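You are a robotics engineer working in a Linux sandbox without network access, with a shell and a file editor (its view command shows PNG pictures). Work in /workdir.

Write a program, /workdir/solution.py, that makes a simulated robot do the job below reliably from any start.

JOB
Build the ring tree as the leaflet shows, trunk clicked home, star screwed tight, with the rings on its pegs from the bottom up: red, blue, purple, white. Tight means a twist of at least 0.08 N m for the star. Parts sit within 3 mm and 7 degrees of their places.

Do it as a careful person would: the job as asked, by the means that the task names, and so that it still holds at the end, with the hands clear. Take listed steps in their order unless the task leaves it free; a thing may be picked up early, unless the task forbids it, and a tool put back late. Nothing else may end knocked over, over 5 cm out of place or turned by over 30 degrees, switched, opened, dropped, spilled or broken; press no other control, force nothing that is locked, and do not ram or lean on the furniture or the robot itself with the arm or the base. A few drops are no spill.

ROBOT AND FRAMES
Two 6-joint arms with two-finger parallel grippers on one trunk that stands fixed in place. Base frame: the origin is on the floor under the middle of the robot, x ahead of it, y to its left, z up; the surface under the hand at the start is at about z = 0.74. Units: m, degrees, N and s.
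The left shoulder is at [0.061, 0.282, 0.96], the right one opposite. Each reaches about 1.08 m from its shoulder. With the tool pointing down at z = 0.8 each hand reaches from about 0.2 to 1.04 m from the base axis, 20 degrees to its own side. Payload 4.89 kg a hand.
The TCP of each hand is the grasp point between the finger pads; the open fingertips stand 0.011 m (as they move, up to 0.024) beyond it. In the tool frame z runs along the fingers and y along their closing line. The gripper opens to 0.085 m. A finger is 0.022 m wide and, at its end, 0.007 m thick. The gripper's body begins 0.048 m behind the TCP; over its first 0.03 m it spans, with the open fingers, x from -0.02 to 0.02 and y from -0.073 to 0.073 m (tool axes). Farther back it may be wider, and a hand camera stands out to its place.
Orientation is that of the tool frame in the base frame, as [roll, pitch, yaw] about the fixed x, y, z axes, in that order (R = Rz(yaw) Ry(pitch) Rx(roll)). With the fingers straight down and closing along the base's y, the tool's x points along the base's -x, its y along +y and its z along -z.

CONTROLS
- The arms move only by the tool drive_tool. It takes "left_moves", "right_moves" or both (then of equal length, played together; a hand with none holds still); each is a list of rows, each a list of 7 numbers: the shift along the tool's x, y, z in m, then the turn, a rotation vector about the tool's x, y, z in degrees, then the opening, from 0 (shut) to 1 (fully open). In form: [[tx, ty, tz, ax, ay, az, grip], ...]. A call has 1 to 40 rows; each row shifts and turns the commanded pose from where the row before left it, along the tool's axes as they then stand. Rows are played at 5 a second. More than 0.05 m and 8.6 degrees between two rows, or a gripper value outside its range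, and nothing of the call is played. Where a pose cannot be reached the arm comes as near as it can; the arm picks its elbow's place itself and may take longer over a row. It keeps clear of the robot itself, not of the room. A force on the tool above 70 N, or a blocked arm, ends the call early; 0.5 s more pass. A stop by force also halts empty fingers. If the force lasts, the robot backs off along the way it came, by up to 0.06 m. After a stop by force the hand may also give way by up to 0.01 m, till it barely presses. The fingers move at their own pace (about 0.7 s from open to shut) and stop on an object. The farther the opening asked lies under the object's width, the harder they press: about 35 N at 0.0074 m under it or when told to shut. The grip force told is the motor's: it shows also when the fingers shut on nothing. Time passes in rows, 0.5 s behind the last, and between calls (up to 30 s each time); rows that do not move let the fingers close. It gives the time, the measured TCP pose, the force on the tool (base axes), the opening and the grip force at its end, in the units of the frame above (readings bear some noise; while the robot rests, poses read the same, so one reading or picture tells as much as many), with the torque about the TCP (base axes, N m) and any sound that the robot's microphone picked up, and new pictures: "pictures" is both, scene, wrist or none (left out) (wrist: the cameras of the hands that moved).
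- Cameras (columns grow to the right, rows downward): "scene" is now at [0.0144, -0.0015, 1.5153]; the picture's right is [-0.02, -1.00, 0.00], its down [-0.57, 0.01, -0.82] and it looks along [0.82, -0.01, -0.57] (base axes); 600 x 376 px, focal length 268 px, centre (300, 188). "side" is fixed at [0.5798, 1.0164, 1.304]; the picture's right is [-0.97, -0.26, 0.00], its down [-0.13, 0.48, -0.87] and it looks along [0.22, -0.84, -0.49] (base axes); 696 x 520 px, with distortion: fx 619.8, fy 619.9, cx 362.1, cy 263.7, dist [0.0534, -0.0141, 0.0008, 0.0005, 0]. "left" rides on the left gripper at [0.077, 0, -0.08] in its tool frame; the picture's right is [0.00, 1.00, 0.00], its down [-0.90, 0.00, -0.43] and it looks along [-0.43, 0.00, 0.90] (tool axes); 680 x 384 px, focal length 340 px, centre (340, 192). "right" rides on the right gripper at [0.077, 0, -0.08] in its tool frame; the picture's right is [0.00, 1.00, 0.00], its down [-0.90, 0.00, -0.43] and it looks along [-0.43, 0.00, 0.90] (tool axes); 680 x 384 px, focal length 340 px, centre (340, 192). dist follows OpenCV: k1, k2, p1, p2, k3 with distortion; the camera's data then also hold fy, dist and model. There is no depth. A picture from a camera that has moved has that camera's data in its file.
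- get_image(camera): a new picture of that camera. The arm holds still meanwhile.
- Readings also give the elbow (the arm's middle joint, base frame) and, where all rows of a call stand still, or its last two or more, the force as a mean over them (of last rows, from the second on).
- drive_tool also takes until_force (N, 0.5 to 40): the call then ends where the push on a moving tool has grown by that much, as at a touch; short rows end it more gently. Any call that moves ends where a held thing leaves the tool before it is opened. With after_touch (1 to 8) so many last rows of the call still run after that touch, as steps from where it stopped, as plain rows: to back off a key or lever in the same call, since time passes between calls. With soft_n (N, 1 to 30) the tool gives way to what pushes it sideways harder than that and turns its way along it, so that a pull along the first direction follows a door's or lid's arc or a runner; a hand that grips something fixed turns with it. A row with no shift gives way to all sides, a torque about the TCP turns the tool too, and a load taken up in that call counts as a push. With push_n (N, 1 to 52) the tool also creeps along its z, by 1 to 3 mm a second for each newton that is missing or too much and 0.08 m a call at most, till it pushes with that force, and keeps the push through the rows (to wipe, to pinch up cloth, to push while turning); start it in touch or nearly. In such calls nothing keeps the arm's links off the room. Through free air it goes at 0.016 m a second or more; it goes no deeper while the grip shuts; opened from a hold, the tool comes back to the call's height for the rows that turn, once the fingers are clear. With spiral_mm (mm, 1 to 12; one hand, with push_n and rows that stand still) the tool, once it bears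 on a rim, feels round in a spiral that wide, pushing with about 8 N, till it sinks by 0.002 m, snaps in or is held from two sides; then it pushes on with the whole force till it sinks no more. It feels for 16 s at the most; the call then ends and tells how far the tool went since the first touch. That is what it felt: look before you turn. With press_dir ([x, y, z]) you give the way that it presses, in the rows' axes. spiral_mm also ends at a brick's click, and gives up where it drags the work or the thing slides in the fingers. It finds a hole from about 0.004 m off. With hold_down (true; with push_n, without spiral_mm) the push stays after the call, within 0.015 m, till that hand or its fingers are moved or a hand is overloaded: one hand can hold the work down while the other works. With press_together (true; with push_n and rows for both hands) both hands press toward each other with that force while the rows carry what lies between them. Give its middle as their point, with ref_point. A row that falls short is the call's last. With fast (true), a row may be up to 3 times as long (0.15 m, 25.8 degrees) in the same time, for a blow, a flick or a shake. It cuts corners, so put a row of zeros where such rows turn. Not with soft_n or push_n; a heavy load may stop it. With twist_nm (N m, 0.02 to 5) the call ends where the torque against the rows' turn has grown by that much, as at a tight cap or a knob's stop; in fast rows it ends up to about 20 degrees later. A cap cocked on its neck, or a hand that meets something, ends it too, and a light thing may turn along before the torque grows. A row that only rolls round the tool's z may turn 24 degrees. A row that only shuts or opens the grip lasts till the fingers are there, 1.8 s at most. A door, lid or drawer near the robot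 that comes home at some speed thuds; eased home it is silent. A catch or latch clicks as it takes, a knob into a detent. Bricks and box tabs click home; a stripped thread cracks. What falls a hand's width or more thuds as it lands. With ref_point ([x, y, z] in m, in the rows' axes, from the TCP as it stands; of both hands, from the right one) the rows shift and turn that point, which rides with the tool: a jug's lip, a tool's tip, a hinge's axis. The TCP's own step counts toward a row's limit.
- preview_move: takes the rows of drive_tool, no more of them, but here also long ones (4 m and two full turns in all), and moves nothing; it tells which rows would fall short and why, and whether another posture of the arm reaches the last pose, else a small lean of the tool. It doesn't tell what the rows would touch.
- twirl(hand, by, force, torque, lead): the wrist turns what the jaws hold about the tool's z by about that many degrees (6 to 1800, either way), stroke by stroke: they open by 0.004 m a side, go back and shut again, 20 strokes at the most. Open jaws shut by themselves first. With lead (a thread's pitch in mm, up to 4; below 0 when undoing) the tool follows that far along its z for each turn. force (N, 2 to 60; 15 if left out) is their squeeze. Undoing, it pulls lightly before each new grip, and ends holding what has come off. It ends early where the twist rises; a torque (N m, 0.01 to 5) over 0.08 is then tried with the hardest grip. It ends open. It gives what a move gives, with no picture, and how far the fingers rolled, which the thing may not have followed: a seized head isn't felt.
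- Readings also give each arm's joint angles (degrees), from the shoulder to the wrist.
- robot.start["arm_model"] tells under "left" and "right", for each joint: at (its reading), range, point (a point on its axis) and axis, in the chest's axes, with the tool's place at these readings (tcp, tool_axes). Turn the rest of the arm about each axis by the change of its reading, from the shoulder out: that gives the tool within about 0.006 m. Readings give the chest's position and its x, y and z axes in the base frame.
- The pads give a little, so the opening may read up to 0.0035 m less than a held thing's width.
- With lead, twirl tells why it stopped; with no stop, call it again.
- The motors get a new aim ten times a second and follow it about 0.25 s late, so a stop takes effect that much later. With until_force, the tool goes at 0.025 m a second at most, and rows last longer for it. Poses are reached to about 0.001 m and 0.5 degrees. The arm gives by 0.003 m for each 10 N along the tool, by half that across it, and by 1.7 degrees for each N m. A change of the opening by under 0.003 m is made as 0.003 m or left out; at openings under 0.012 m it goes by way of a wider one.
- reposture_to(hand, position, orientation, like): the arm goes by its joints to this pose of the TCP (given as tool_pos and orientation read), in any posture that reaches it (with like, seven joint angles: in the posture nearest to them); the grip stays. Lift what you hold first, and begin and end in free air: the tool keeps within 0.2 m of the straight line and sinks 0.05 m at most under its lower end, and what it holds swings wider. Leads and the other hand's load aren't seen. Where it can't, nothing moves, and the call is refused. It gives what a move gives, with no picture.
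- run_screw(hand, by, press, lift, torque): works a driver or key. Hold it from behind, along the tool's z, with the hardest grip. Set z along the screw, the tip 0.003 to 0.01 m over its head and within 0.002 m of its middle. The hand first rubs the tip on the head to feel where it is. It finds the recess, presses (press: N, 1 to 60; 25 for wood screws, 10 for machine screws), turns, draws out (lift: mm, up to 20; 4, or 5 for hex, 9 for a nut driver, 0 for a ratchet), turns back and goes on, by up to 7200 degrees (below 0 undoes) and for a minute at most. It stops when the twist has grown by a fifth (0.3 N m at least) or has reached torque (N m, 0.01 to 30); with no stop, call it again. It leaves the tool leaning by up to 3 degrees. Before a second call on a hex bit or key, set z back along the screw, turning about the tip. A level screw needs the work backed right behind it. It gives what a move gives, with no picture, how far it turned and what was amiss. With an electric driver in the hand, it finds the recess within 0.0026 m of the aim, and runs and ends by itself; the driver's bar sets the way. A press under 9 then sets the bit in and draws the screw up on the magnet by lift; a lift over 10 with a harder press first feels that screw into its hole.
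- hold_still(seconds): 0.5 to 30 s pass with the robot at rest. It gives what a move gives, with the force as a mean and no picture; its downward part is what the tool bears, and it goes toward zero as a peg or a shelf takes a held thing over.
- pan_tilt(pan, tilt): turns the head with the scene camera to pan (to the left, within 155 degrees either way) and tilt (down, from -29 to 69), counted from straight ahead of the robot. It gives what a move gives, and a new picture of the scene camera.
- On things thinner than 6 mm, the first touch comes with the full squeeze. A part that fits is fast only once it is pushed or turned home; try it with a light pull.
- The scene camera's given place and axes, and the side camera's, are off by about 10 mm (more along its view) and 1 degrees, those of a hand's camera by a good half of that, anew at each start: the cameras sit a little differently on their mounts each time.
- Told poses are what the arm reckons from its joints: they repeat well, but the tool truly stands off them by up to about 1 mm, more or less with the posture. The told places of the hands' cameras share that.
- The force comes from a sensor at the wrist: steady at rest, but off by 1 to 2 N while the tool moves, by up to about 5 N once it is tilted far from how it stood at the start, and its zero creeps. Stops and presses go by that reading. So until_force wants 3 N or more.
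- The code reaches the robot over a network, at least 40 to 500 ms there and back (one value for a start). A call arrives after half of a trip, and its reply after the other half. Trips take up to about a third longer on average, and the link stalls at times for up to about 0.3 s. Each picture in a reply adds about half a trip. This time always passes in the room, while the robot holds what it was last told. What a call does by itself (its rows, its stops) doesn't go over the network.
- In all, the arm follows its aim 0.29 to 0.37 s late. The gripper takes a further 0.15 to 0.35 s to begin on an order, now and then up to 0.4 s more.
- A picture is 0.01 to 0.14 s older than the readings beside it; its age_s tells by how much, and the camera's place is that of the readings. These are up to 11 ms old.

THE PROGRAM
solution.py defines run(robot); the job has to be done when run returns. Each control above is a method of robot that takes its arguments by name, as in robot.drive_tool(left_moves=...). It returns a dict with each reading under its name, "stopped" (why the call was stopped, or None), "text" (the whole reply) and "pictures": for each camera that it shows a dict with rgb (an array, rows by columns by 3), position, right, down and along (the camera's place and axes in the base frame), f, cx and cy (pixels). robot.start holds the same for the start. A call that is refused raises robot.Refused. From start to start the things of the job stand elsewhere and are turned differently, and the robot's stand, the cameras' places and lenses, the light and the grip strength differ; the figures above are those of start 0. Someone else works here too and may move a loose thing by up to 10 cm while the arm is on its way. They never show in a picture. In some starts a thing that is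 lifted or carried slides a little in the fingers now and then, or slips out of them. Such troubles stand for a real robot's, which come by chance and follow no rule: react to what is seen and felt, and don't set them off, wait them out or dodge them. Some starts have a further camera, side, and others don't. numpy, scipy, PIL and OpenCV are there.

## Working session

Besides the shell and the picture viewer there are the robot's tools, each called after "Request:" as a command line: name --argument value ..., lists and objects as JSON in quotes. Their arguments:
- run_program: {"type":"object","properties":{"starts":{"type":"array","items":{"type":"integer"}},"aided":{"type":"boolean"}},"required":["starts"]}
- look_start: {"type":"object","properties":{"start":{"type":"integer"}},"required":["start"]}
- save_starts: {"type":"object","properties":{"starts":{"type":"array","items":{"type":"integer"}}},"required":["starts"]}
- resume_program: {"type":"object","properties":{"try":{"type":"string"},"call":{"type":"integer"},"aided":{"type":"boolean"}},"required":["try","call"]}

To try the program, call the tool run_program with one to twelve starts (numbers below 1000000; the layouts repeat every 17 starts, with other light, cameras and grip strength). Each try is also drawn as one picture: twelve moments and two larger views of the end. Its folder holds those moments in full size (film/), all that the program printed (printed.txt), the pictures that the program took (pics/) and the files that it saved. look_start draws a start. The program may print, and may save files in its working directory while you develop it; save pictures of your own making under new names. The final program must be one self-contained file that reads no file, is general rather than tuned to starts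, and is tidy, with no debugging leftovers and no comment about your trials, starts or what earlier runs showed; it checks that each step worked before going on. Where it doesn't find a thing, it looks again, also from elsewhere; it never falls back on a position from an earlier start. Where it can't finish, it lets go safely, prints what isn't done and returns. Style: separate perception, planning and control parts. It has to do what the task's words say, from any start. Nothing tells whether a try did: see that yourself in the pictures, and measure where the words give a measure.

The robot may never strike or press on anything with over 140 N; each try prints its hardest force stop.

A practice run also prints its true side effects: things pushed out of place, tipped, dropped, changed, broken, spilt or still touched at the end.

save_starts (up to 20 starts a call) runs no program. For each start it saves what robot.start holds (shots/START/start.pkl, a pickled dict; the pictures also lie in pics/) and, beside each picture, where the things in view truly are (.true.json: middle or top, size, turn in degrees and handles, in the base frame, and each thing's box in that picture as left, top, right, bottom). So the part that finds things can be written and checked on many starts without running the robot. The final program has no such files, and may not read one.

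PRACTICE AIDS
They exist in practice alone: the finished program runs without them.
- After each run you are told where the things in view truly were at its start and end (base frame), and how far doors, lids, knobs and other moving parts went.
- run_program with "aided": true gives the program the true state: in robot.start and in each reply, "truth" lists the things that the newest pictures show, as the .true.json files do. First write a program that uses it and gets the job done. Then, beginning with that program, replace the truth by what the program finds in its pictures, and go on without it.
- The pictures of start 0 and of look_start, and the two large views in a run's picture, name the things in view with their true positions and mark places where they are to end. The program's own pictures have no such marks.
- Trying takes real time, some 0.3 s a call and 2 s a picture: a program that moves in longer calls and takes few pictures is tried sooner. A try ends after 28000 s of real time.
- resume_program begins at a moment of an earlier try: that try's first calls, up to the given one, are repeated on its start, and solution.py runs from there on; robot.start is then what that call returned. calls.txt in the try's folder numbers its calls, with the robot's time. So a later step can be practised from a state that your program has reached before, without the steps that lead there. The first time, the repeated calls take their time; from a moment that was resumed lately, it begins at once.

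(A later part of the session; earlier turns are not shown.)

```bash
cd /workdir && ls && wc -l src/*.py
```

```text
build.sh
cal_left.pkl
cal_left2.pkl
core.py
ctx.sh
dbg.py
dev_e1.py
dev_e2.py
dev_e3.py
dev_log.py
dev_state.py
dev_survey.py
ed.py
geo0.pkl
lg.sh
lib0.py
m1.py
m2.py
m3.py
m4.py
meas.py
montage.py
mounts0.pkl
picks.py
pics
runs
shots
show.py
solution.py
src
start0
t1.py
t10.py
t11.py
t12.py
t13.py
t14.py
t15.py
t2.py
t3.py
t4.py
t5.py
t6.py
t7.py
t8.py
t9.py
v
   315 src/p1_geometry.py
   627 src/p2_perception.py
   245 src/p3_planning.py
   388 src/p4_grasps.py
   129 src/p5_control.py
   456 src/p6_bench.py
    99 src/p7_job.py
  2259 total
```

```bash
cd /workdir && cat src/p1_geometry.py
```

```text
"""Builds the ring tree with two arms.

Parts of this file:
  1. Geometry and the shapes of the kit and of the hand.
  2. Perception: fits those shapes to the pictures of the hands' cameras.
  3. Planning: reach, clearance, grasps and paths.
  4. Control: the arms' moves.
  5. Skills: looking, picking, placing, pressing and screwing.
  6. The job, step by step as on the leaflet.

Lengths are in metres, angles in degrees, poses are 4 x 4 matrices in the base frame.
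"""
import heapq
import itertools
import math
from collections import Counter
from contextlib import suppress
from dataclasses import dataclass, field, replace
from functools import cache, cached_property

import cv2
import numpy as np
from scipy.optimize import least_squares, linear_sum_assignment
from scipy.spatial import ConvexHull, cKDTree
from scipy.spatial.transform import Rotation

# ======================================================================================
# 1. Geometry and shapes
# ======================================================================================

UP = np.array([0.0, 0.0, 1.0])
TABLE_Z = 0.74
ROOM_Y = (-0.56, 0.85)
LEAFLET_WIDTH, LEAFLET_LEAN = 0.42, 20.0


def shift(x=0.0, y=0.0, z=0.0):
    pose = np.eye(4)
    pose[:3, 3] = x, y, z
    return pose


def turn(axis, degrees):
    i, j = {"x": (1, 2), "y": (2, 0), "z": (0, 1)}[axis]
    c, s = math.cos(math.radians(degrees)), math.sin(math.radians(degrees))
    pose = np.eye(4)
    pose[i, i], pose[i, j], pose[j, i], pose[j, j] = c, -s, s, c
    return pose


def make_pose(position, rotation):
    pose = shift(*position)
    pose[:3, :3] = rotation
    return pose


def twist(step):
    """The pose for a shift (step[:3]) and a rotation vector in radians (step[3:])."""
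    return make_pose(step[:3], Rotation.from_rotvec(step[3:]).as_matrix())


def inverse(pose):
    return np.linalg.inv(pose)


def apply(pose, points):
    return np.asarray(points) @ pose[:3, :3].T + pose[:3, 3]


def unit(vector):
    return vector / np.linalg.norm(vector)


def raised(pose, height):
    return shift(z=height) @ pose


def distance(a, b):
    return float(np.linalg.norm(a[:3, 3] - b[:3, 3]))


def angle_between(a, b):
    cosine = (np.sum(a[:3, :3] * b[:3, :3]) - 1) / 2
    return math.degrees(math.acos(min(1.0, max(-1.0, cosine))))


def bearing(vector):
    return math.degrees(math.atan2(vector[1], vector[0]))


def lean(pose):
    """The angle between a pose's z axis and the vertical."""
    return math.degrees(math.acos(min(1.0, max(-1.0, pose[2, 2]))))


def aim(azimuth, tilt, roll=0.0):
    """A tool that points down, tilted toward the azimuth; with roll 0 its camera is on the low side."""
    return turn("z", azimuth) @ turn("y", 180 - tilt) @ turn("z", roll)


def thinned(points, spacing):
    """One of the points for each cell of a grid."""
    cells = np.round(points / spacing).astype(np.int64) @ (1 << 40, 1 << 20, 1)
    return points[np.unique(cells, return_index=True)[1]]


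class Shape:
    """A surface made of lofts: triangles for what it hides, edge samples for its outline."""

    def __init__(self, *lofts):
        triangles, paints, edges, skin = [], [], [], []
        for rings, band_paints in lofts:
            rings = np.array(rings)
            following = np.roll(rings, -1, axis=1)
            normals = np.cross(following[1:] - rings[:-1], rings[1:] - following[:-1])
            normals /= np.linalg.norm(normals, axis=2, keepdims=True)
            closed = np.allclose(rings[0], rings[-1])
            for i, j in np.ndindex(normals.shape[:2]):
                a, b, c, d = rings[i, j], following[i, j], following[i + 1, j], rings[i + 1, j]
                for triangle in ((a, b, c), (a, c, d)):
                    if np.linalg.norm(np.cross(triangle[1] - a, triangle[2] - a)) > 1e-10:
                        triangles.append(triangle)
                        paints.append(band_paints[i])
                for near, far in zip(self._across(a, d, b, c), self._across(b, c, a, d)):
                    skin += list(self._across(near, far, near, far))
                edges += [(p, d - a, normals[i, j - 1], normals[i, j], False) for p in self._along(a, d)]
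                if i > 0 or closed:
                    seam = band_paints[i - 1] != band_paints[i]
                    edges += [(p, b - a, normals[i - 1, j], normals[i, j], seam) for p in self._along(a, b)]
        self.triangles, self.paints = np.array(triangles), np.array(paints)
        self.points, tangents, self.normal_a, self.normal_b, seams = map(np.array, zip(*edges))
        self.tangents = tangents / np.linalg.norm(tangents, axis=1, keepdims=True)
        self.creases = seams | (np.sum(self.normal_a * self.normal_b, axis=1) < 0.5)
        skin = np.array(skin)
        self.skin = thinned(skin, 0.004)
        self.low, self.high = skin.min(axis=0), skin.max(axis=0)

    @staticmethod
    def _along(a, b):
        length = np.linalg.norm(b - a)
        count = max(1, round(length / 0.003)) if length > 0.0012 else 0
        return [a + (b - a) * (k + 0.5) / count for k in range(count)]

    @staticmethod
    def _across(a, b, c, d):
        """Points from a to b, as many as the longer of the edges ab and cd needs."""
        return np.linspace(a, b, 1 + math.ceil(max(np.linalg.norm(b - a), np.linalg.norm(d - c)) / 0.005))


def circle(sides):
    angles = np.arange(sides) * 2 * math.pi / sides
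    return np.c_[np.cos(angles), np.sin(angles)]


SQUARE = np.array([(1.0, -1.0), (1.0, 1.0), (-1.0, 1.0), (-1.0, -1.0)])


def loft(section, profile, paint, pose=np.eye(4)):
    """Scales a section to each (size, height) of the profile; paint is one name, or one for each band."""
    rings = [apply(pose, np.c_[section * size, np.full(len(section), height)]) for size, height in profile]
    return rings, [paint] * (len(profile) - 1) if isinstance(paint, str) else paint


def cuboid(low, high, paint):
    middle, half = (np.array(high) + low) / 2, (np.array(high) - low) / 2
    profile = [(0, -half[2]), (1, -half[2]), (1, half[2]), (0, half[2])]
    return loft(SQUARE * half[:2], profile, paint, shift(*middle))


# The kit. Each part's origin is the middle of its underside, with z along the trunk.
SOCKET_FLOOR, SOCKET_TOP = 0.018, 0.050
TRUNK_LENGTH, STUD_LENGTH = 0.222, 0.012
THREAD_LENGTH, THREAD_PITCH = 0.007, 0.001
BEAD_HEIGHT, PLATE_HEIGHT, PEG_TOP = 0.026, 0.012, 0.034
PEG_INSET = 0.022
BOUGH_LENGTHS = {"longest bough": 0.24, "long bough": 0.20, "medium bough": 0.16, "short bough": 0.12,
                 "top bough": 0.072}
RING_COLOURS = ("red", "blue", "purple", "white")
STAR_MIDDLE = 0.0384


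def peg_offsets(kind):
    reach = BOUGH_LENGTHS[kind] / 2 - PEG_INSET
    return () if kind == "top bough" else (reach, -reach)


def bough_shape(kind):
    end, half, hole, top = BOUGH_LENGTHS[kind] / 2, 0.015, 0.0077, PLATE_HEIGHT - 0.0005
    rim = np.array([(end - 0.012, -half), (end, 0), (end - 0.012, half)])
    bore = np.array([(hole, -hole), (hole, 0), (hole, hole)])
    rings = [np.c_[np.vstack([side, -side]), np.full(6, height)]
             for side, height in ((bore, 0), (rim, 0), (rim, top), (bore, top), (bore, 0))]
    peg = [(0, top), (0.0082, top), (0.0081, 0.019), (0.003, PEG_TOP - 0.0005), (0, PEG_TOP - 0.0005)]
    return Shape((rings, ["green"] * 4), *[loft(circle(20), peg, "gold", shift(x)) for x in peg_offsets(kind)])


def star_shape():
    section = (circle(10) * np.tile([0.0265, 0.0122], 5)[:, None]) @ turn("z", 90)[:2, :2].T
    plate = [(0, -0.0044), (1, -0.0044), (1, 0.0044), (0, 0.0044)]
    hub = [(0, 0), (0.0135, 0), (0.0135, 0.0141), (0.004, 0.028), (0, 0.028)]
    return Shape(loft(circle(28), hub, "gold"), loft(section, plate, "gold", shift(z=STAR_MIDDLE) @ turn("x", 90)))


@cache
def shape_of(kind):
    if kind == "base":
        disc = [(0, 0), (0.0697, 0), (0.0697, 0.0157), (0.0677, 0.0177), (0, 0.0177)]
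        block = [(0, 0.0177), (0.024, 0.0177), (0.024, 0.0493), (0.009, 0.0493), (0.0075, 0.048),
                 (0.0075, SOCKET_FLOOR), (0, SOCKET_FLOOR)]
        return Shape(loft(circle(64), disc, "brown"), loft(SQUARE, block, ["red"] * 4 + ["plain"] * 2))
    if kind == "leaflet":
        return Shape(cuboid((0, -LEAFLET_WIDTH / 2 - 0.02, 0), (0.003, LEAFLET_WIDTH / 2 + 0.02, 0.3), "plain"))
    if kind == "trunk":
        top = TRUNK_LENGTH
        wood = [(0, 0), (0.0055, 0), (0.007, 0.0015), (0.007, top - 0.0015), (0.0055, top), (0, top)]
        stud = [(0, top), (0.0027, top), (0.0027, top + STUD_LENGTH), (0, top + STUD_LENGTH)]
        return Shape(loft(SQUARE, wood, "wood"), loft(circle(12), stud, "plain"))
    if kind == "bead":
        profile = [(0.0104, 0), (0.016, 0), (0.016, 0.0257), (0.0104, BEAD_HEIGHT), (0.0104, 0)]
        return Shape(loft(circle(32), profile, "wood"))
    if kind == "ring":
        profile = [(0.0096, 0), (0.0117, 0), (0.0117, 0.0085), (0.0111, 0.01), (0.0096, 0.0097), (0.0096, 0)]
        return Shape(loft(circle(32), profile, ["gold", "band", "gold", "gold", "gold"]))
    return star_shape() if kind == "star" else bough_shape(kind)


@cache
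def symmetries(kind, flipped=False):
    """The turns about its own z that leave a part looking the same; with flipped, also those end over end."""
    count = {"base": 4, "trunk": 4, "bead": 24, "ring": 24}.get(kind, 2)
    turns = [turn("z", 360 * k / count) for k in range(count)]
    flip = shift(z=shape_of(kind).high[2]) @ turn("x", 180)
    return turns + [flip @ turned for turned in turns if flipped and kind in ("bead", "ring")]


def lying(kind):
    """How a loose part rests on the table, from a frame on the table under its middle."""
    if kind == "trunk":
        return shift(-TRUNK_LENGTH / 2, 0, 0.007) @ turn("y", 90)
    if kind == "star":
        return shift(-0.03, 0, 0.0149) @ turn("y", 98.7) @ turn("z", 90)
    return np.eye(4)


def upset(kind):
    """The other ways in which a part can come to rest, from the same frame."""
    if kind in ("bead", "ring"):
        radius, _, height = shape_of(kind).high
        return [shift(-height / 2, 0, radius) @ turn("y", 90)]
    return [np.eye(4)] if kind == "star" else []


def on_table(x, y, yaw=0.0):
    return shift(x, y, TABLE_Z) @ turn("z", yaw)


@dataclass(eq=False)
class Part:
    kind: str
    pose: np.ndarray
    score: float = 0.0
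    colour_votes: np.ndarray = field(default_factory=lambda: np.zeros(len(RING_COLOURS)))
    colour: str = ""

    @property
    def name(self):
        return f"{self.colour} {self.kind}".strip()

    @property
    def shape(self):
        return shape_of(self.kind)

    @property
    def middle(self):
        return apply(self.pose, (self.shape.low + self.shape.high) / 2)

    @property
    def skin(self):
        return apply(self.pose, self.shape.skin)


# The hand, in the tool frame.
FULL_OPENING = 0.0852
PAD_HALF_WIDTH, PAD_THICKNESS, PAD_LENGTH = 0.011, 0.007, 0.0375
NOMINAL_MOUNT = shift(0.0767, 0, -0.08) @ turn("y", -25.5) @ turn("z", 90)


def fingertip(opening):
    """How far the fingertips stand beyond the TCP; they swing on links 0.0571 long."""
    return 0.0245 - 0.0571 + math.sqrt(0.0571 ** 2 - (opening / 2 - 0.006) ** 2)


def finger_boxes(opening):
    """The pads first, then the finger backs and links, each as (low corner, high corner)."""
    inner, tip = opening / 2, fingertip(opening)
    one_side = [((-PAD_HALF_WIDTH, inner, tip - PAD_LENGTH), (PAD_HALF_WIDTH, inner + PAD_THICKNESS, tip)),
                ((-0.008, inner + PAD_THICKNESS, tip - PAD_LENGTH), (0.008, inner + 0.014, tip - 0.006)),
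                ((-0.018, inner, tip - 0.055), (0.018, inner + 0.033, tip - PAD_LENGTH)),
                ((-0.018, min(inner, 0.02), -0.095), (0.018, 0.064 + opening / 8, tip - 0.055))]
    boxes = []
    for low, high in one_side:
        boxes += [(low, high), ((low[0], -high[1], low[2]), (high[0], -low[1], high[2]))]
    return boxes


BODY_BOXES = [((-0.02, -0.042, -0.10), (0.02, 0.042, -0.048)),
              ((-0.056, -0.018, -0.122), (-0.028, 0.018, -0.083)),
              ((0.036, -0.006, -0.126), (0.07, 0.006, -0.098)),
              ((0.065, -0.014, -0.115), (0.094, 0.014, -0.080)),
              ((0.09, -0.014, -0.11), (0.101, 0.014, -0.092))]


@cache
def hand_shape(opening):
    return Shape(*[cuboid(low, high, "hand") for low, high in finger_boxes(opening) + BODY_BOXES[:1]])
```

```bash
cd /workdir && cat src/p2_perception.py | head -330
```

```text
# ======================================================================================
# 2. Perception
# ======================================================================================

FREE = 1.0
FIXED = 1e-5
LEVEL = np.eye(3)[:2]
GOOD_SCORE = 0.42


def resting(kind, pose):
    """How far the fit of a part on the table may stray: along x, y, z (m) and about x, y, z (rad)."""
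    return np.array([FREE, FREE, 0.0004, FIXED, FIXED, FIXED if kind in ("bead", "ring") and lean(pose) < 1 else FREE])


def ramp(value, low, high):
    return np.clip((value - low) / (high - low), 0, 1)


def sample(image, pixels):
    """Bilinear samples of an image at an array of (column, row) pixels."""
    flat = pixels.reshape(len(pixels), -1, 2).astype(np.float32)
    values = cv2.remap(image, flat, None, cv2.INTER_LINEAR, borderMode=cv2.BORDER_REPLICATE)
    return values.reshape(pixels.shape[:-1] + image.shape[2:])


class View:
    """A picture of a hand's camera, with the tool's pose and opening at that time."""

    carried = ()

    def __init__(self, picture, opening, mount):
        axes = Rotation.from_matrix(np.c_[picture["right"], picture["down"], picture["along"]]).as_matrix()
        self.tool = make_pose(picture["position"], axes) @ inverse(NOMINAL_MOUNT)
        self.mount = mount
        self.opening = round(opening, 3)
        self.rgb = np.asarray(picture["rgb"])
        self.focal = picture["f"]
        self.centre = np.array([picture["cx"], picture["cy"]]) - 0.5
        self.size = np.array(self.rgb.shape[1::-1])

    @property
    def camera(self):
        return self.tool @ self.mount

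    @property
    def riders(self):
        """The hand and what it carries, each as (shape, pose)."""
        return [(hand_shape(self.opening), self.tool), *self.carried]

    def project(self, points):
        local = apply(inverse(self.camera), points)
        return local[..., :2] / np.maximum(local[..., 2:], 1e-3) * self.focal + self.centre

    def rays(self, pixels):
        return np.c_[(pixels - self.centre) / self.focal, np.ones(len(pixels))]

    def on_plane(self, pixels, height):
        """Where the rays through the pixels meet a level plane."""
        camera = self.camera
        rays = self.rays(np.atleast_2d(pixels)) @ camera[:3, :3].T
        return camera[:3, 3] + rays * ((height - camera[2, 3]) / np.minimum(rays[:, 2:], -1e-3))

    def contains(self, pixels, margin=3):
        return np.all((pixels > margin) & (pixels < self.size - 1 - margin), axis=-1)

    def shows(self, point):
        """Whether a point lies in the picture, near enough to make out a part there."""
        return bool(self.contains(self.project(point))) and np.linalg.norm(point - self.camera[:3, 3]) < 0.65

    @cached_property
    def smooth(self):
        return cv2.GaussianBlur(self.rgb.astype(np.float32), (0, 0), 0.7)

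    @cached_property
    def tint(self):
        """Log red/green, log blue/green and brightness, each relative to the white table."""
        logs = np.log(self.smooth + 6)
        chroma = logs[..., [0, 2]] - logs[..., 1:2]
        light = self.smooth.mean(axis=2)
        pale = np.abs(chroma).max(axis=2) < 0.3
        white = pale & (light >= np.percentile(light[pale], 60)) if pale.any() else ~pale
        return np.dstack([chroma - np.median(chroma[white], axis=0), light / np.median(light[white])])

    @cached_property
    def likeness(self):
        """For each paint, how much each pixel looks like it (0 to 1)."""
        red, blue, light = np.moveaxis(self.tint, 2, 0)
        warm = ramp(red, -0.1, 0.05) * ramp(red + 0.5 * blue, 0.65, 0.4)
        maps = {"green": ramp(-red, 0.11, 0.3) * ramp(blue, 0.2, 0.0),
                "red": ramp(red + 0.5 * blue, 0.45, 0.8),
                "brown": ramp(light, 0.68, 0.48) * ramp(red, 0.9, 0.6) * ramp(red, -0.2, -0.05),
                "wood": warm * ramp(red - blue, 0.2, 0.5),
                "gold": warm * ramp(-blue, 0.15, 0.55),
                "dark": ramp(light, 0.65, 0.4) * ramp(np.abs(red) + np.abs(blue), 0.6, 0.35)}
        return {name: values.astype(np.float32) for name, values in maps.items()}

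    def trace(self, pixels, things):
        """Depth, paint and index of the nearest of the (shape, pose) things at each pixel."""
        rays = self.rays(pixels).astype(np.float32)
        low, high = rays[:, :2].min(axis=0), rays[:, :2].max(axis=0)
        depth, paint, index = np.full(len(rays), np.inf), np.full(len(rays), "", "U8"), np.full(len(rays), -1)
        to_camera = inverse(self.camera)
        for number, (shape, pose) in enumerate(things):
            corners = apply(to_camera @ pose, shape.triangles)
            flat = corners[..., :2] / np.maximum(corners[..., 2:], 1e-3)
            normals = np.cross(corners[:, 1] - corners[:, 0], corners[:, 2] - corners[:, 0])
            offsets = np.sum(normals * corners[:, 0], axis=1)
            keep = np.flatnonzero((offsets < 0) & np.all((flat.max(axis=1) > low) & (flat.min(axis=1) < high), axis=1))
            if not len(keep):
                continue
            inside = np.ones((len(rays), len(keep)), bool)
            for k in range(3):
                inside &= rays @ np.cross(corners[keep, k - 1], corners[keep, k]).T.astype(np.float32) <= 0
            ray, face = np.nonzero(inside)
            face = keep[face]
            reach = offsets[face] / np.minimum(np.sum(rays[ray] * normals[face], axis=1), -1e-15)
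            order = [k for k in np.argsort(-reach) if reach[k] < depth[ray[k]]]
            depth[ray[order]], paint[ray[order]], index[ray[order]] = reach[order], shape.paints[face[order]], number
        return depth, paint, index


class Outline:
    """The edges that some rigidly joined pieces should show in a view, and the paints beside them."""

    GAP = 2.0

    def __init__(self, view, pieces, pose, others=(), with_hand=True, most=350):
        self.view, self.pose = view, pose
        eye = apply(inverse(pose), view.camera[:3, 3])
        points, tangents, contours = [], [], []
        for shape, place in pieces:
            sight = apply(inverse(place), eye) - shape.points
            a, b = np.sum(sight * shape.normal_a, axis=1) > 0, np.sum(sight * shape.normal_b, axis=1) > 0
            shown = (a ^ b) | (a & b & shape.creases)
            points.append(apply(place, shape.points[shown]))
            tangents.append(shape.tangents[shown] @ place[:3, :3].T)
            contours.append((a ^ b)[shown])
        points, tangents, contours = map(np.concatenate, (points, tangents, contours))
        total = len(points)
        keep = np.flatnonzero(view.contains(view.project(apply(pose, points)), 5))
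        in_frame = len(keep) / total
        keep = keep[np.linspace(0, len(keep) - 1, min(len(keep), most)).astype(int)]
        self.points, self.contours, self.share = points[keep], contours[keep], 0.0
        self.pixels = view.project(apply(pose, self.points))
        along = view.project(apply(pose, self.points + 1e-4 * tangents[keep])) - self.pixels
        self.normals = along[:, ::-1] * (-1, 1) / np.maximum(np.linalg.norm(along, axis=1, keepdims=True), 1e-9)
        self.paints = np.full((2, len(keep)), "", "U8")
        if len(keep):
            things = [(shape, pose @ place) for shape, place in pieces] + list(others)
            self._drop_hidden(pose, things + view.riders * with_hand, len(pieces))
            self.share *= in_frame

    def _drop_hidden(self, pose, things, own):
        probes = np.concatenate([self.pixels + step * self.normals for step in (self.GAP, -self.GAP, 0.3, -0.3)])
        depth, paint, index = (values.reshape(4, -1) for values in self.view.trace(probes, things))
        nearer = depth < apply(inverse(self.view.camera) @ pose, self.points)[:, 2] - 0.002
        covered = (nearer[:2] & (index[:2] >= own)).any(axis=0)
        shown = ~covered & ~(nearer[2] & nearer[3])
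        self.share = 1 - covered.mean()
        self.paints = paint[:2]
        self.keep(shown)

    def keep(self, chosen):
        self.points, self.pixels, self.normals, self.contours = (
            values[chosen] for values in (self.points, self.pixels, self.normals, self.contours))
        self.paints = self.paints[:, chosen]

    def scores(self, shifts=np.zeros((1, 3))):
        """How well the paints change across the edges as they should, for each shift of the pieces."""
        total, count = np.zeros(len(shifts)), 0
        pixels = self.view.project(apply(self.pose, self.points)[:, None] + shifts)
        for name, likeness in self.view.likeness.items():
            sides = (self.paints[0] == name).astype(int) - (self.paints[1] == name)
            if sides.any():
                at, gap = pixels[sides != 0], (self.GAP * sides[:, None] * self.normals)[sides != 0][:, None]
                total += np.sum(sample(likeness, at + gap) - sample(likeness, at - gap), axis=0)
                count += np.count_nonzero(sides)
        return total / max(count, 15)

    def best_shift(self, radius, axes=LEVEL):
        """The best shift within the radius along two axes, and its score."""
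        best, step = np.zeros(3), min(0.003, max(0.0004, radius / 12))
        for reach, spacing in ((radius, step), (step, step / 4)):
            steps = np.arange(-round(reach / spacing), round(reach / spacing) + 1) * spacing
            shifts = best + np.stack(np.meshgrid(steps, steps), axis=-1).reshape(-1, 2) @ axes
            scores = self.scores(shifts)
            chosen = np.argmax(scores - 0.03 * np.linalg.norm(shifts, axis=1) / radius)
            best = shifts[chosen]
        return best, float(scores[chosen])

    def _agreement(self, lines):
        """For places along each edge's normal, whether the paints change there the way they should."""
        agreement = np.where(self.paints[0] == self.paints[1], 0.5, 1.0)[:, None] * np.ones(lines.shape[1])
        for name, likeness in self.view.likeness.items():
            sides = (self.paints[0] == name).astype(int) - (self.paints[1] == name)
            if sides.any():
                at, gap = lines[sides != 0], (1.2 * sides[:, None] * self.normals)[sides != 0][:, None]
                agreement[sides != 0] *= 0.05 + ramp(sample(likeness, at + gap) - sample(likeness, at - gap), -0.1, 0.3)
        return agreement

    def match(self, pose, reach):
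        """Seeks the sharpest change of colour across each edge: (points, normals, pixels, weights)."""
        view = self.view
        pixels = view.project(apply(pose, self.points))
        if not len(pixels):
            return self.points, self.normals, pixels, np.zeros(0)
        offsets = np.arange(-reach - 1, reach + 1.01, 0.25)
        lines = pixels[:, None] + offsets[:, None] * self.normals[:, None]
        along = self.normals[:, None, ::-1] * (-1, 1)
        colours = sum(sample(view.smooth, lines + k * along) for k in (-1, 0, 1)) / 3
        change = np.linalg.norm(colours[:, 6:] - colours[:, :-6], axis=2)
        offsets = offsets[3:-3]
        peaks = (change[:, 1:-1] >= change[:, :-2]) & (change[:, 1:-1] > change[:, 2:])
        nearness = np.exp(-0.5 * (offsets[1:-1] / (0.8 * reach)) ** 2)
        agreement = self._agreement(lines[:, 4:-4])
        merit = peaks * change[:, 1:-1] * nearness * agreement
        rows, best = np.arange(len(pixels)), merit.argmax(axis=1) + 1
        before, peak, after = (change[rows, best + k] for k in (-1, 0, 1))
        found = offsets[best] + 0.125 * (before - after) / np.minimum(before - 2 * peak + after, -1e-6)
        weights = peaks.any(axis=1) * ramp(peak, 5, 25) * agreement[rows, best - 1] * np.where(self.contours, 1, 0.3)
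        good = weights > 0
        return self.points[good], self.normals[good], (pixels + found[:, None] * self.normals)[good], weights[good]

    def snugness(self):
        """The share of the edges that lie right on a change of colour."""
        points, _, pixels, weights = self.match(self.pose, 2)
        misses = np.linalg.norm(self.view.project(apply(self.pose, points)) - pixels, axis=1)
        return weights @ np.exp(-0.5 * (misses / 0.8) ** 2) / max(10, np.where(self.contours, 1, 0.3).sum())


@dataclass
class Fit:
    pose: np.ndarray
    score: float
    share: float
    edges: int = 0
    snug: float = 0.0

    @property
    def good(self):
        return self.score >= GOOD_SCORE


def alone(kind):
    return [(shape_of(kind), np.eye(4))]


def as_things(parts):
    return [(part.shape, part.pose) for part in parts]


def centre_of(pieces):
    shape, place = pieces[0]
    return apply(place, (shape.low + shape.high) / 2)


def refine(views, pieces, pose, slack, others=(), axes=np.eye(4), reaches=(3, 2, 1.5), prior=None):
    """Moves the pieces until their edges lie on those in the views.

    slack holds the pose near the prior (by default the given pose), along and about the given axes.
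    """
    prior = pose if prior is None else prior
    pivot = make_pose(apply(prior, centre_of(pieces)), axes[:3, :3])
    local = inverse(pivot) @ prior
    start = inverse(pivot) @ pose @ inverse(local)
    step = np.r_[start[:3, 3], Rotation.from_matrix(start[:3, :3]).as_rotvec()]
    for stage, reach in enumerate(reaches):
        if stage in (0, len(reaches) - 1):
            outlines = [Outline(view, pieces, pose, others) for view in views]
        matches = [outline.match(pose, reach) for outline in outlines]
        weights = np.concatenate([match[3] * 60 / max(60, len(match[3])) for match in matches])

        def misses(values):
            moved = pivot @ twist(values) @ local
            return np.concatenate([np.sum((view.project(apply(moved, points)) - pixels) * normals, axis=1)
                                   for view, (points, normals, pixels, _) in zip(views, matches)])

        slopes = np.stack([(misses(step + 1e-5 * axis) - misses(step)) / 1e-5 for axis in np.eye(6)], axis=1)
        stiffness = 0.7 ** 2 / np.minimum(slack, [0.03] * 3 + [0.5] * 3) ** 2
        for _ in range(4):
            errors = misses(step)
            trust = weights / (1 + (errors / (0.35 * reach)) ** 2)
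            step -= np.linalg.solve(slopes.T @ (slopes * trust[:, None]) + np.diag(stiffness),
                                    slopes.T @ (trust * errors) + stiffness * step)
        pose = pivot @ twist(step) @ local
    return judge(views, pieces, pose, others)


def judge(views, pieces, pose, others=()):
    """How well the views bear out that the pieces are at this pose."""
    outlines = [Outline(view, pieces, pose, others) for view in views]
    counts = [len(outline.points) + 1e-6 for outline in outlines]
    score, snug = np.average([(outline.scores()[0], outline.snugness()) for outline in outlines], 0, counts)
    return Fit(pose, score, max(outline.share for outline in outlines), int(max(counts)), snug)


def search(view, pieces, pose, radius, turns=(0,), others=(), axes=LEVEL):
    """The best pose within a radius along two axes, turned about the third by one of the turns."""
    middle, best = apply(pose, centre_of(pieces)), None
    for degrees in sorted(turns, key=abs):
        turned = twist(np.r_[middle, np.cross(*axes) * math.radians(degrees)]) @ shift(*-middle) @ pose
        outline = Outline(view, pieces, turned, others, most=200)
        offset, score = outline.best_shift(radius, axes)
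        if best is None or score > best.score + 0.01:
            best = Fit(shift(*offset) @ turned, score, outline.share)
    return best


def locate(view, kind, pose, radius, yaws=(0,), others=()):
    """Finds a part that rests on the table near the given pose."""
    rough = search(view, alone(kind), pose, radius, yaws, others)
    if rough.score < 0.5 * GOOD_SCORE:
        return rough
    return refine([view], alone(kind), rough.pose, resting(kind, pose), others)


def likelier(expected, *rivals):
    """The expected fit, unless a rival is clearly better."""
    rival = max(rivals, key=lambda fit: fit.snug, default=expected)
    return rival if rival.snug > expected.snug + 0.2 and rival.good else expected


def follow_load(view, kind, pose, others=()):
    """Finds a held part near where it should be; it can slide and turn only between the pads.

    One picture tells its distance poorly, so that is kept unless the part has clearly slid.
    """
```

```bash
cd /workdir && cat src/p2_perception.py | tail -n +331
```

```text
    pieces, slack = alone(kind), np.array([0.004, 0.0003, 0.004, 0.003, 0.03, 0.003])
    sight = apply(inverse(view.tool) @ pose, centre_of(pieces)) - view.mount[:3, 3]
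    facing = view.tool @ turn("y", math.degrees(math.atan2(sight[0], sight[2])))
    rough = search(view, pieces, pose, 0.012, (0, -4, 4, -9, 9, -15, 15), others, view.tool[:3, [0, 2]].T)
    kept = refine([view], pieces, pose, np.array([0.0002, 0.0001, FIXED, 0.001, 0.002, 0.001]), others, facing)
    slid = [refine([view], pieces, start, slack, others, view.tool, (6, 4, 3, 2, 1.5)) for start in (pose, rough.pose)]
    before, *after = (view.project(apply(fit.pose, shape_of(kind).skin)) for fit in (kept, *slid))
    return likelier(kept, *[fit for fit, pixels in zip(slid, after)
                            if np.abs(pixels - before)[view.contains(before)].max(initial=0) > 2.5])


def follow_tree(views, tree, others=(), radius=0.015, turns=(0, -3, 3)):
    """Finds the tree within a radius of where it last stood, going by the last view first; gives its base's pose."""
    base = tree[0].pose
    pieces = [(part.shape, inverse(base) @ part.pose) for part in tree]
    slack = np.array([0.0005, 0.0005, 0.0003, FIXED, FIXED, 0.005])
    near = search(views[-1], pieces, base, 0.003, (0,), others, views[-1].camera[:3, :2].T)
    far = search(views[-1], pieces, base, radius, turns, others)
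    return likelier(refine(views, pieces, near.pose, slack, others, prior=base),
                    refine(views, pieces, far.pose, 6 * slack, others))


def find_tree(views, tree):
    """Finds the tree in the two views that face it best, even if it was moved some way."""
    middle = tree[0].middle
    views = sorted(views, key=lambda view: unit(middle - view.camera[:3, 3]) @ view.camera[:3, 2])[-2:]
    fit = follow_tree(views, tree)
    return fit if fit.good else follow_tree(views, tree, (), 0.11, range(-42, 43, 6))


def follow_bough(views, bough, others=()):
    """Fits a bough on the tree, within the play that it has on the trunk."""
    return refine(views, alone(bough.kind), bough.pose, np.array([0.0006, 0.0006, 0.0004, 0.002, 0.002, 0.02]), others)


def presence(view, kind, pose, others=()):
    """How well a view bears out that a part is at this pose, give or take a little."""
    return search(view, alone(kind), pose, 0.0015, (0,), others, view.camera[:3, :2].T).score


# ---- finding loose parts

def blobs(view, paint, height, least_area):
    """Patches of a paint, each as its points on a level plane at that height over the table."""
    mask = cv2.morphologyEx((view.likeness[paint] > 0.5).astype(np.uint8), cv2.MORPH_CLOSE, np.ones((3, 3)))
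    count, labels, stats, _ = cv2.connectedComponentsWithStats(mask)
    for label in range(1, count):
        if stats[label, cv2.CC_STAT_AREA] < 8:
            continue
        points = view.on_plane(np.argwhere(labels == label)[:, ::-1].astype(float), TABLE_Z + height)
        sight = np.median(points, axis=0) - view.camera[:3, 3]
        reach = np.linalg.norm(sight)
        if reach < 0.75 and len(points) * (reach / view.focal) ** 2 > least_area and -sight[2] > 0.35 * reach:
            yield points[:, :2]


def spread(points):
    """Middle, bearing, length and width of the smallest rectangle round the points."""
    middle, (length, width), angle = cv2.minAreaRect(points.astype(np.float32) * 1000)
    if width > length:
        length, width, angle = width, length, angle + 90
    return np.array(middle) / 1000, angle, length / 1000, width / 1000


def guesses(view, kinds):
    """Guesses at loose parts from patches of colour: (kind, pose, radius, yaws) to search from."""
    for points in blobs(view, "red", 0.042, 1.2e-3) if "base" in kinds else ():
        middle, _, length, _ = spread(points)
        if length < 0.11:
            yield "base", on_table(*middle), 0.012, range(0, 90, 8)
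    for points in blobs(view, "green", 0.009, 6e-4):
        middle, angle, length, width = spread(points)
        for kind, true_length in BOUGH_LENGTHS.items():
            if abs(length - true_length) < 0.022 and width < 0.06:
                yaws = range(-40, 41, 8) if kind == "top bough" else (-3, 0, 3)
                yield kind, on_table(*middle, angle), 0.008, yaws
    for points in blobs(view, "wood", 0.012, 2.5e-4):
        middle, angle, length, width = spread(points)
        if 0.19 < length < 0.26 and width < 0.07:
            yield "trunk", on_table(*middle, angle) @ lying("trunk"), 0.015, (-2, 0, 2)
        elif 0.024 < width and length < 0.11:
            ends = [0] if length < 0.07 else [-0.25 * length, 0.25 * length]
            for along in ends:
                yield "bead", on_table(*middle, angle) @ shift(along), 0.014, (0,)
    for points in blobs(view, "gold", 0.009, 2e-5):
        middle, angle, length, width = spread(points)
        if 0.012 < length < 0.045:
            yield "ring", on_table(*middle), 0.012, (0,)
        elif 0.045 < length < 0.095 and width > 0.033:
            yield "star", on_table(*middle) @ lying("star"), 0.012, range(0, 360, 12)


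def upset_guesses(view):
    """The like for parts that don't rest in the usual way."""
    for kind, paint, height, least_area, longest in (("bead", "wood", 0.016, 2.5e-4, 0.07), ("ring", "gold", 0.012, 2e-5, 0.045),
                                                     ("star", "gold", 0.028, 2.5e-4, 0.11)):
        for points in blobs(view, paint, height, least_area):
            middle, _, length, _ = spread(points)
            if 0.012 < length < longest:
                yield from ((kind, on_table(*middle) @ rest, 0.012, range(0, 180, 15)) for rest in upset(kind))


def overlap(a, b):
    """Whether two parts would have to share their space."""
    if np.linalg.norm(a.middle - b.middle) > 0.25:
        return False
    return any(np.all((inside > first.shape.low + 0.003) & (inside < first.shape.high - 0.003), axis=1).mean() > 0.05
               or np.linalg.norm((first.middle - second.middle)[:2]) < 0.015
               for first, second in ((a, b), (b, a))
               for inside in [apply(inverse(first.pose), second.skin)])


def stud_marks(views, trunk):
    """How sharply something stands out from the table where the trunk's stud should be."""
    axis = apply(trunk, [(0, 0, TRUNK_LENGTH + along) for along in np.linspace(0.005, 0.01, 4)])
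    marks = []
    for view in views:
        across = unit(np.cross(trunk[:3, 2], axis[0] - view.camera[:3, 3]))
        pixels = view.project(axis[:, None] + np.linspace(-0.006, 0.006, 7)[:, None] * across)
        hiding = [(shape_of("bead"), trunk @ shift(z=TRUNK_LENGTH - BEAD_HEIGHT)), *view.riders]
        if view.shows(axis[0]) and view.contains(pixels).all() and view.trace(pixels.reshape(-1, 2), hiding)[2].max() < 0:
            marks.append(np.abs(np.diff(sample(view.tint, pixels)[..., 2], axis=1)).max(axis=1).mean())
    return np.mean(marks) if marks else 0.08


def stud_foremost(views, trunk):
    """A lying trunk's pose, turned end for end if the stud shows at the other end."""
    return max((trunk, trunk @ shift(z=TRUNK_LENGTH) @ turn("x", 180)), key=lambda pose: stud_marks(views, pose))


def sightings(view, kinds, others=(), any_way_up=False):
    """The loose parts of these kinds that a view shows, best first."""
    found = []
    for kind, pose, radius, yaws in [*guesses(view, kinds), *(upset_guesses(view) if any_way_up else ())]:
        if kind in kinds and not any(part.score > 0.7 and overlap(part, Part(kind, pose)) for part in found):
            fit = locate(view, kind, pose, radius, yaws, others)
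            if fit.good and fit.share > 0.6:
                found.append(Part(kind, fit.pose, fit.score * fit.share))
    return sorted(found, key=lambda part: -part.score)


def confirm(views, part, others=()):
    """Fits a loose part to all the views that should show it, and scores it by them."""
    showing = [view for view in views if view.shows(part.middle)
               and Outline(view, alone(part.kind), part.pose, others, most=60).share > 0.55]
    if not showing:
        return replace(part, score=0.7 * part.score)
    pose = refine(showing, alone(part.kind), part.pose, resting(part.kind, part.pose), others).pose
    if part.kind == "trunk":
        pose = stud_foremost(views, pose)
    scores = [Outline(view, alone(part.kind), pose, others, most=160).best_shift(0.005)[1] for view in showing]
    return replace(part, pose=pose, score=np.mean(scores) * (1 - 0.3 / len(showing)))


def find_parts(views, wanted, leaflet, known=(), earlier=()):
    """The loose parts that the views agree on; wanted tells how many there are of each kind."""
    others = [*as_things(known), (shape_of("leaflet"), leaflet @ turn("y", LEAFLET_LEAN))]
    candidates = list(earlier)
    seen = [part for view in views for part in sightings(view, wanted, others, any_way_up=bool(known))]
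    for part in sorted(seen, key=lambda part: -part.score):
        if not any(part.kind == other.kind and distance(part.pose, other.pose) < 0.003 + 0.005 * (other not in earlier)
                   for other in candidates):
            candidates.append(part)
    found = []
    confirmed = [confirm(views, part, others) for part in candidates]
    for part in sorted(confirmed, key=lambda part: (part.kind == "ring", -part.score)):
        room = sum(other.kind == part.kind for other in found) < wanted[part.kind]
        if room and part.score > 0.7 * GOOD_SCORE and not any(overlap(part, other) for other in [*found, *known]):
            found.append(part)
    for ring in (part for part in found if part.kind == "ring"):
        around = as_things(part for part in [*found, *known] if part is not ring)
        ring.colour_votes = ring.colour_votes / 4 + sum(band_votes(view, ring.pose, around) for view in views)
    return found


def band_votes(view, pose, others=()):
    """How many pixels of a ring's band speak for each of the ring colours."""
    around = circle(48)
    facing = around @ apply(inverse(pose), view.camera[:3, 3])[:2]
    around = around[facing > 0.5 * facing.max()]
    points = np.concatenate([np.c_[0.0117 * around, np.full(len(around), z)] for z in (0.003, 0.0045, 0.006)])
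    pixels = view.project(apply(pose, points))
    things = [(shape_of("ring"), pose), *view.riders, *others]
    pixels = pixels[view.contains(pixels)]
    pixels = pixels[view.trace(pixels, things)[1] == "band"] if len(pixels) else pixels
    if len(pixels) < 6:
        return np.zeros(len(RING_COLOURS))
    tints = sample(np.ascontiguousarray(view.tint[..., :2]), pixels)
    hues = np.degrees(np.arctan2(tints[:, 1], tints[:, 0]))
    strength = np.linalg.norm(tints, axis=1)
    votes = [ramp(strength, 0.15, 0.35) * ramp(np.abs(hues - hue), 38, 22) for hue in (-12, 118, 52)]
    votes.append(ramp(strength, 0.25, 0.12))
    height = np.linalg.norm(np.diff(view.project(apply(pose, [(0, 0, 0), (0, 0, 0.0085)])), axis=0))
    return np.mean(votes, axis=1) * max(0.0, height - 2.5)


def name_colours(rings, colours):
    """Shares the colours out among the rings, as their votes fit best."""
    if rings:
        votes = np.array([ring.colour_votes / (ring.colour_votes.sum() + 1) for ring in rings])
        rows, columns = linear_sum_assignment(-votes[:, [RING_COLOURS.index(colour) for colour in colours]])
        for row, column in zip(rows, columns):
            rings[row].colour = colours[column]


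def find_leaflet(views, parts):
    """The frame at the middle of the leaflet's lower edge: the nearest long dark line behind the parts."""
    step = 0.003
    xs = np.arange(np.median([part.middle[0] for part in parts]), 1.25, step)
    ys = np.arange(*ROOM_Y, 3 * step)
    grid = np.dstack([*np.meshgrid(xs, ys, indexing="ij"), np.full((len(xs), len(ys)), TABLE_Z)])
    lines = np.zeros(grid.shape[:2], np.float32)
    for view in views:
        light, pixels = np.ascontiguousarray(view.tint[..., 2]), view.project(grid)
        grooves = cv2.morphologyEx(light, cv2.MORPH_BLACKHAT, np.ones((7, 1)))
        pale = cv2.erode(light, np.ones((9, 9))) > 0.35
        lines = np.maximum(lines, ramp(sample(grooves * pale, pixels), 0.04, 0.1) * view.contains(pixels))
    lines = cv2.dilate(lines, np.ones((2, 1)))
    along = np.arange(-round(LEAFLET_WIDTH / 6 / step), round(LEAFLET_WIDTH / 6 / step) + 1)
    options = []
    for yaw in range(-20, 21):
        kernel = np.zeros((2 * len(along) + 1, len(along)), np.float32)
        kernel[len(along) - np.round(3 * along * math.tan(math.radians(yaw))).astype(int), along - along[0]] = 1
        scores = cv2.filter2D(lines, -1, kernel / len(along), borderType=cv2.BORDER_CONSTANT)
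        options += [(xs[i] - 0.1 * scores[i, j], xs[i], ys[j], yaw) for i, j in np.argwhere(scores > 0.75)]
    return on_table(*min(options)[1:]) if options else None


# ---- calibration of a hand's camera

@cache
def pad_shape(side):
    """The end of an open finger, with its rounded corners."""
    tip, corner = fingertip(FULL_OPENING) - 0.0003, 0.005
    arc = circle(24)[:7] * corner + (PAD_HALF_WIDTH - corner, tip - corner)
    section = np.vstack([arc, arc[::-1] * (-1, 1), [(-PAD_HALF_WIDTH, tip - 0.03), (PAD_HALF_WIDTH, tip - 0.03)]])
    low, high = sorted((side * FULL_OPENING / 2, side * (FULL_OPENING / 2 + 0.006)))
    return Shape(loft(section, [(0, low), (1, low), (1, high), (0, high)], "dark", turn("x", 90)))


def pad_outline(view, side):
    """The edges at the tip and round the inner face of an open finger, which stand free in the picture."""
    outline = Outline(view, [(pad_shape(side), np.eye(4))], view.tool, with_hand=False)
    behind_tip = fingertip(FULL_OPENING) - outline.points[:, 2]
    inner_face = np.abs(outline.points[:, 1]) < FULL_OPENING / 2 + 1e-4
    outline.keep(outline.contours & (behind_tip < 0.022) & (inner_face | (behind_tip < 0.004)))
    return outline


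def fit_mount(views, pad_matches, base_matches=(), base=np.eye(4), scale=1.0):
    """Sets the views' mount, and finds the base's pose, so that all matched edges agree."""
    start = views[0].mount

    def misses(values):
        errors = [np.r_[values[:3] / 0.02, values[3:6] / 0.01, values[6:] / 0.1] * 0.3]
        for matches, on_hand in ((base_matches, False), (pad_matches, True)):
            for view, (points, normals, pixels, weights) in matches:
                view.mount = start @ twist(values[:6])
                pose = view.tool if on_hand else base @ shift(*values[6:9]) @ turn("z", math.degrees(values[9]))
                errors.append(np.sum((view.project(apply(pose, points)) - pixels) * normals, axis=1) * np.sqrt(weights))
        return np.concatenate(errors)

    best = least_squares(misses, np.zeros(10), loss="cauchy", f_scale=scale, x_scale="jac", max_nfev=25).x
    for view in views:
        view.mount = start @ twist(best[:6])
    return base @ shift(*best[6:9]) @ turn("z", math.degrees(best[9]))


def match_pads(views, reach):
    return [(view, pad_outline(view, side).match(view.tool, reach)) for view in views for side in (1, -1)]


def calibrate_on_fingers(views):
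    """Roughly places the camera on the hand, from where the open fingers show."""
    matches = []
    for view, side in itertools.product(views, (1, -1)):
        outline = pad_outline(view, side)
        offset, score = outline.best_shift(0.014, view.camera[:3, :2].T)
        if score > GOOD_SCORE:
            pixels = view.project(apply(view.tool, outline.points) + offset)
            matches.append((view, (outline.points, outline.normals, pixels, score)))
    fit_mount(views, matches, scale=3.0)
    for reach in (4, 2):
        fit_mount(views, match_pads(views, reach), scale=reach / 3)
    return views[0].mount


def calibrate_on_base(views, base_poses):
    """Places the camera on the hand from views of the base, given its pose in each; also returns the base's fit."""
    base, matches = base_poses[0], []
    for view, pose in zip(views, base_poses):
        pose = min((pose @ twin for twin in symmetries("base")), key=lambda other: angle_between(base, other))
        matches.append((view, Outline(view, alone("base"), pose).match(pose, 3)))
    for reach in (4, 2, 1.5):
        base = fit_mount(views, match_pads(views, reach), matches, base, reach / 3)
        matches = [(view, Outline(view, alone("base"), base).match(base, reach)) for view in views]
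    return views[0].mount, judge(views, alone("base"), base)
```

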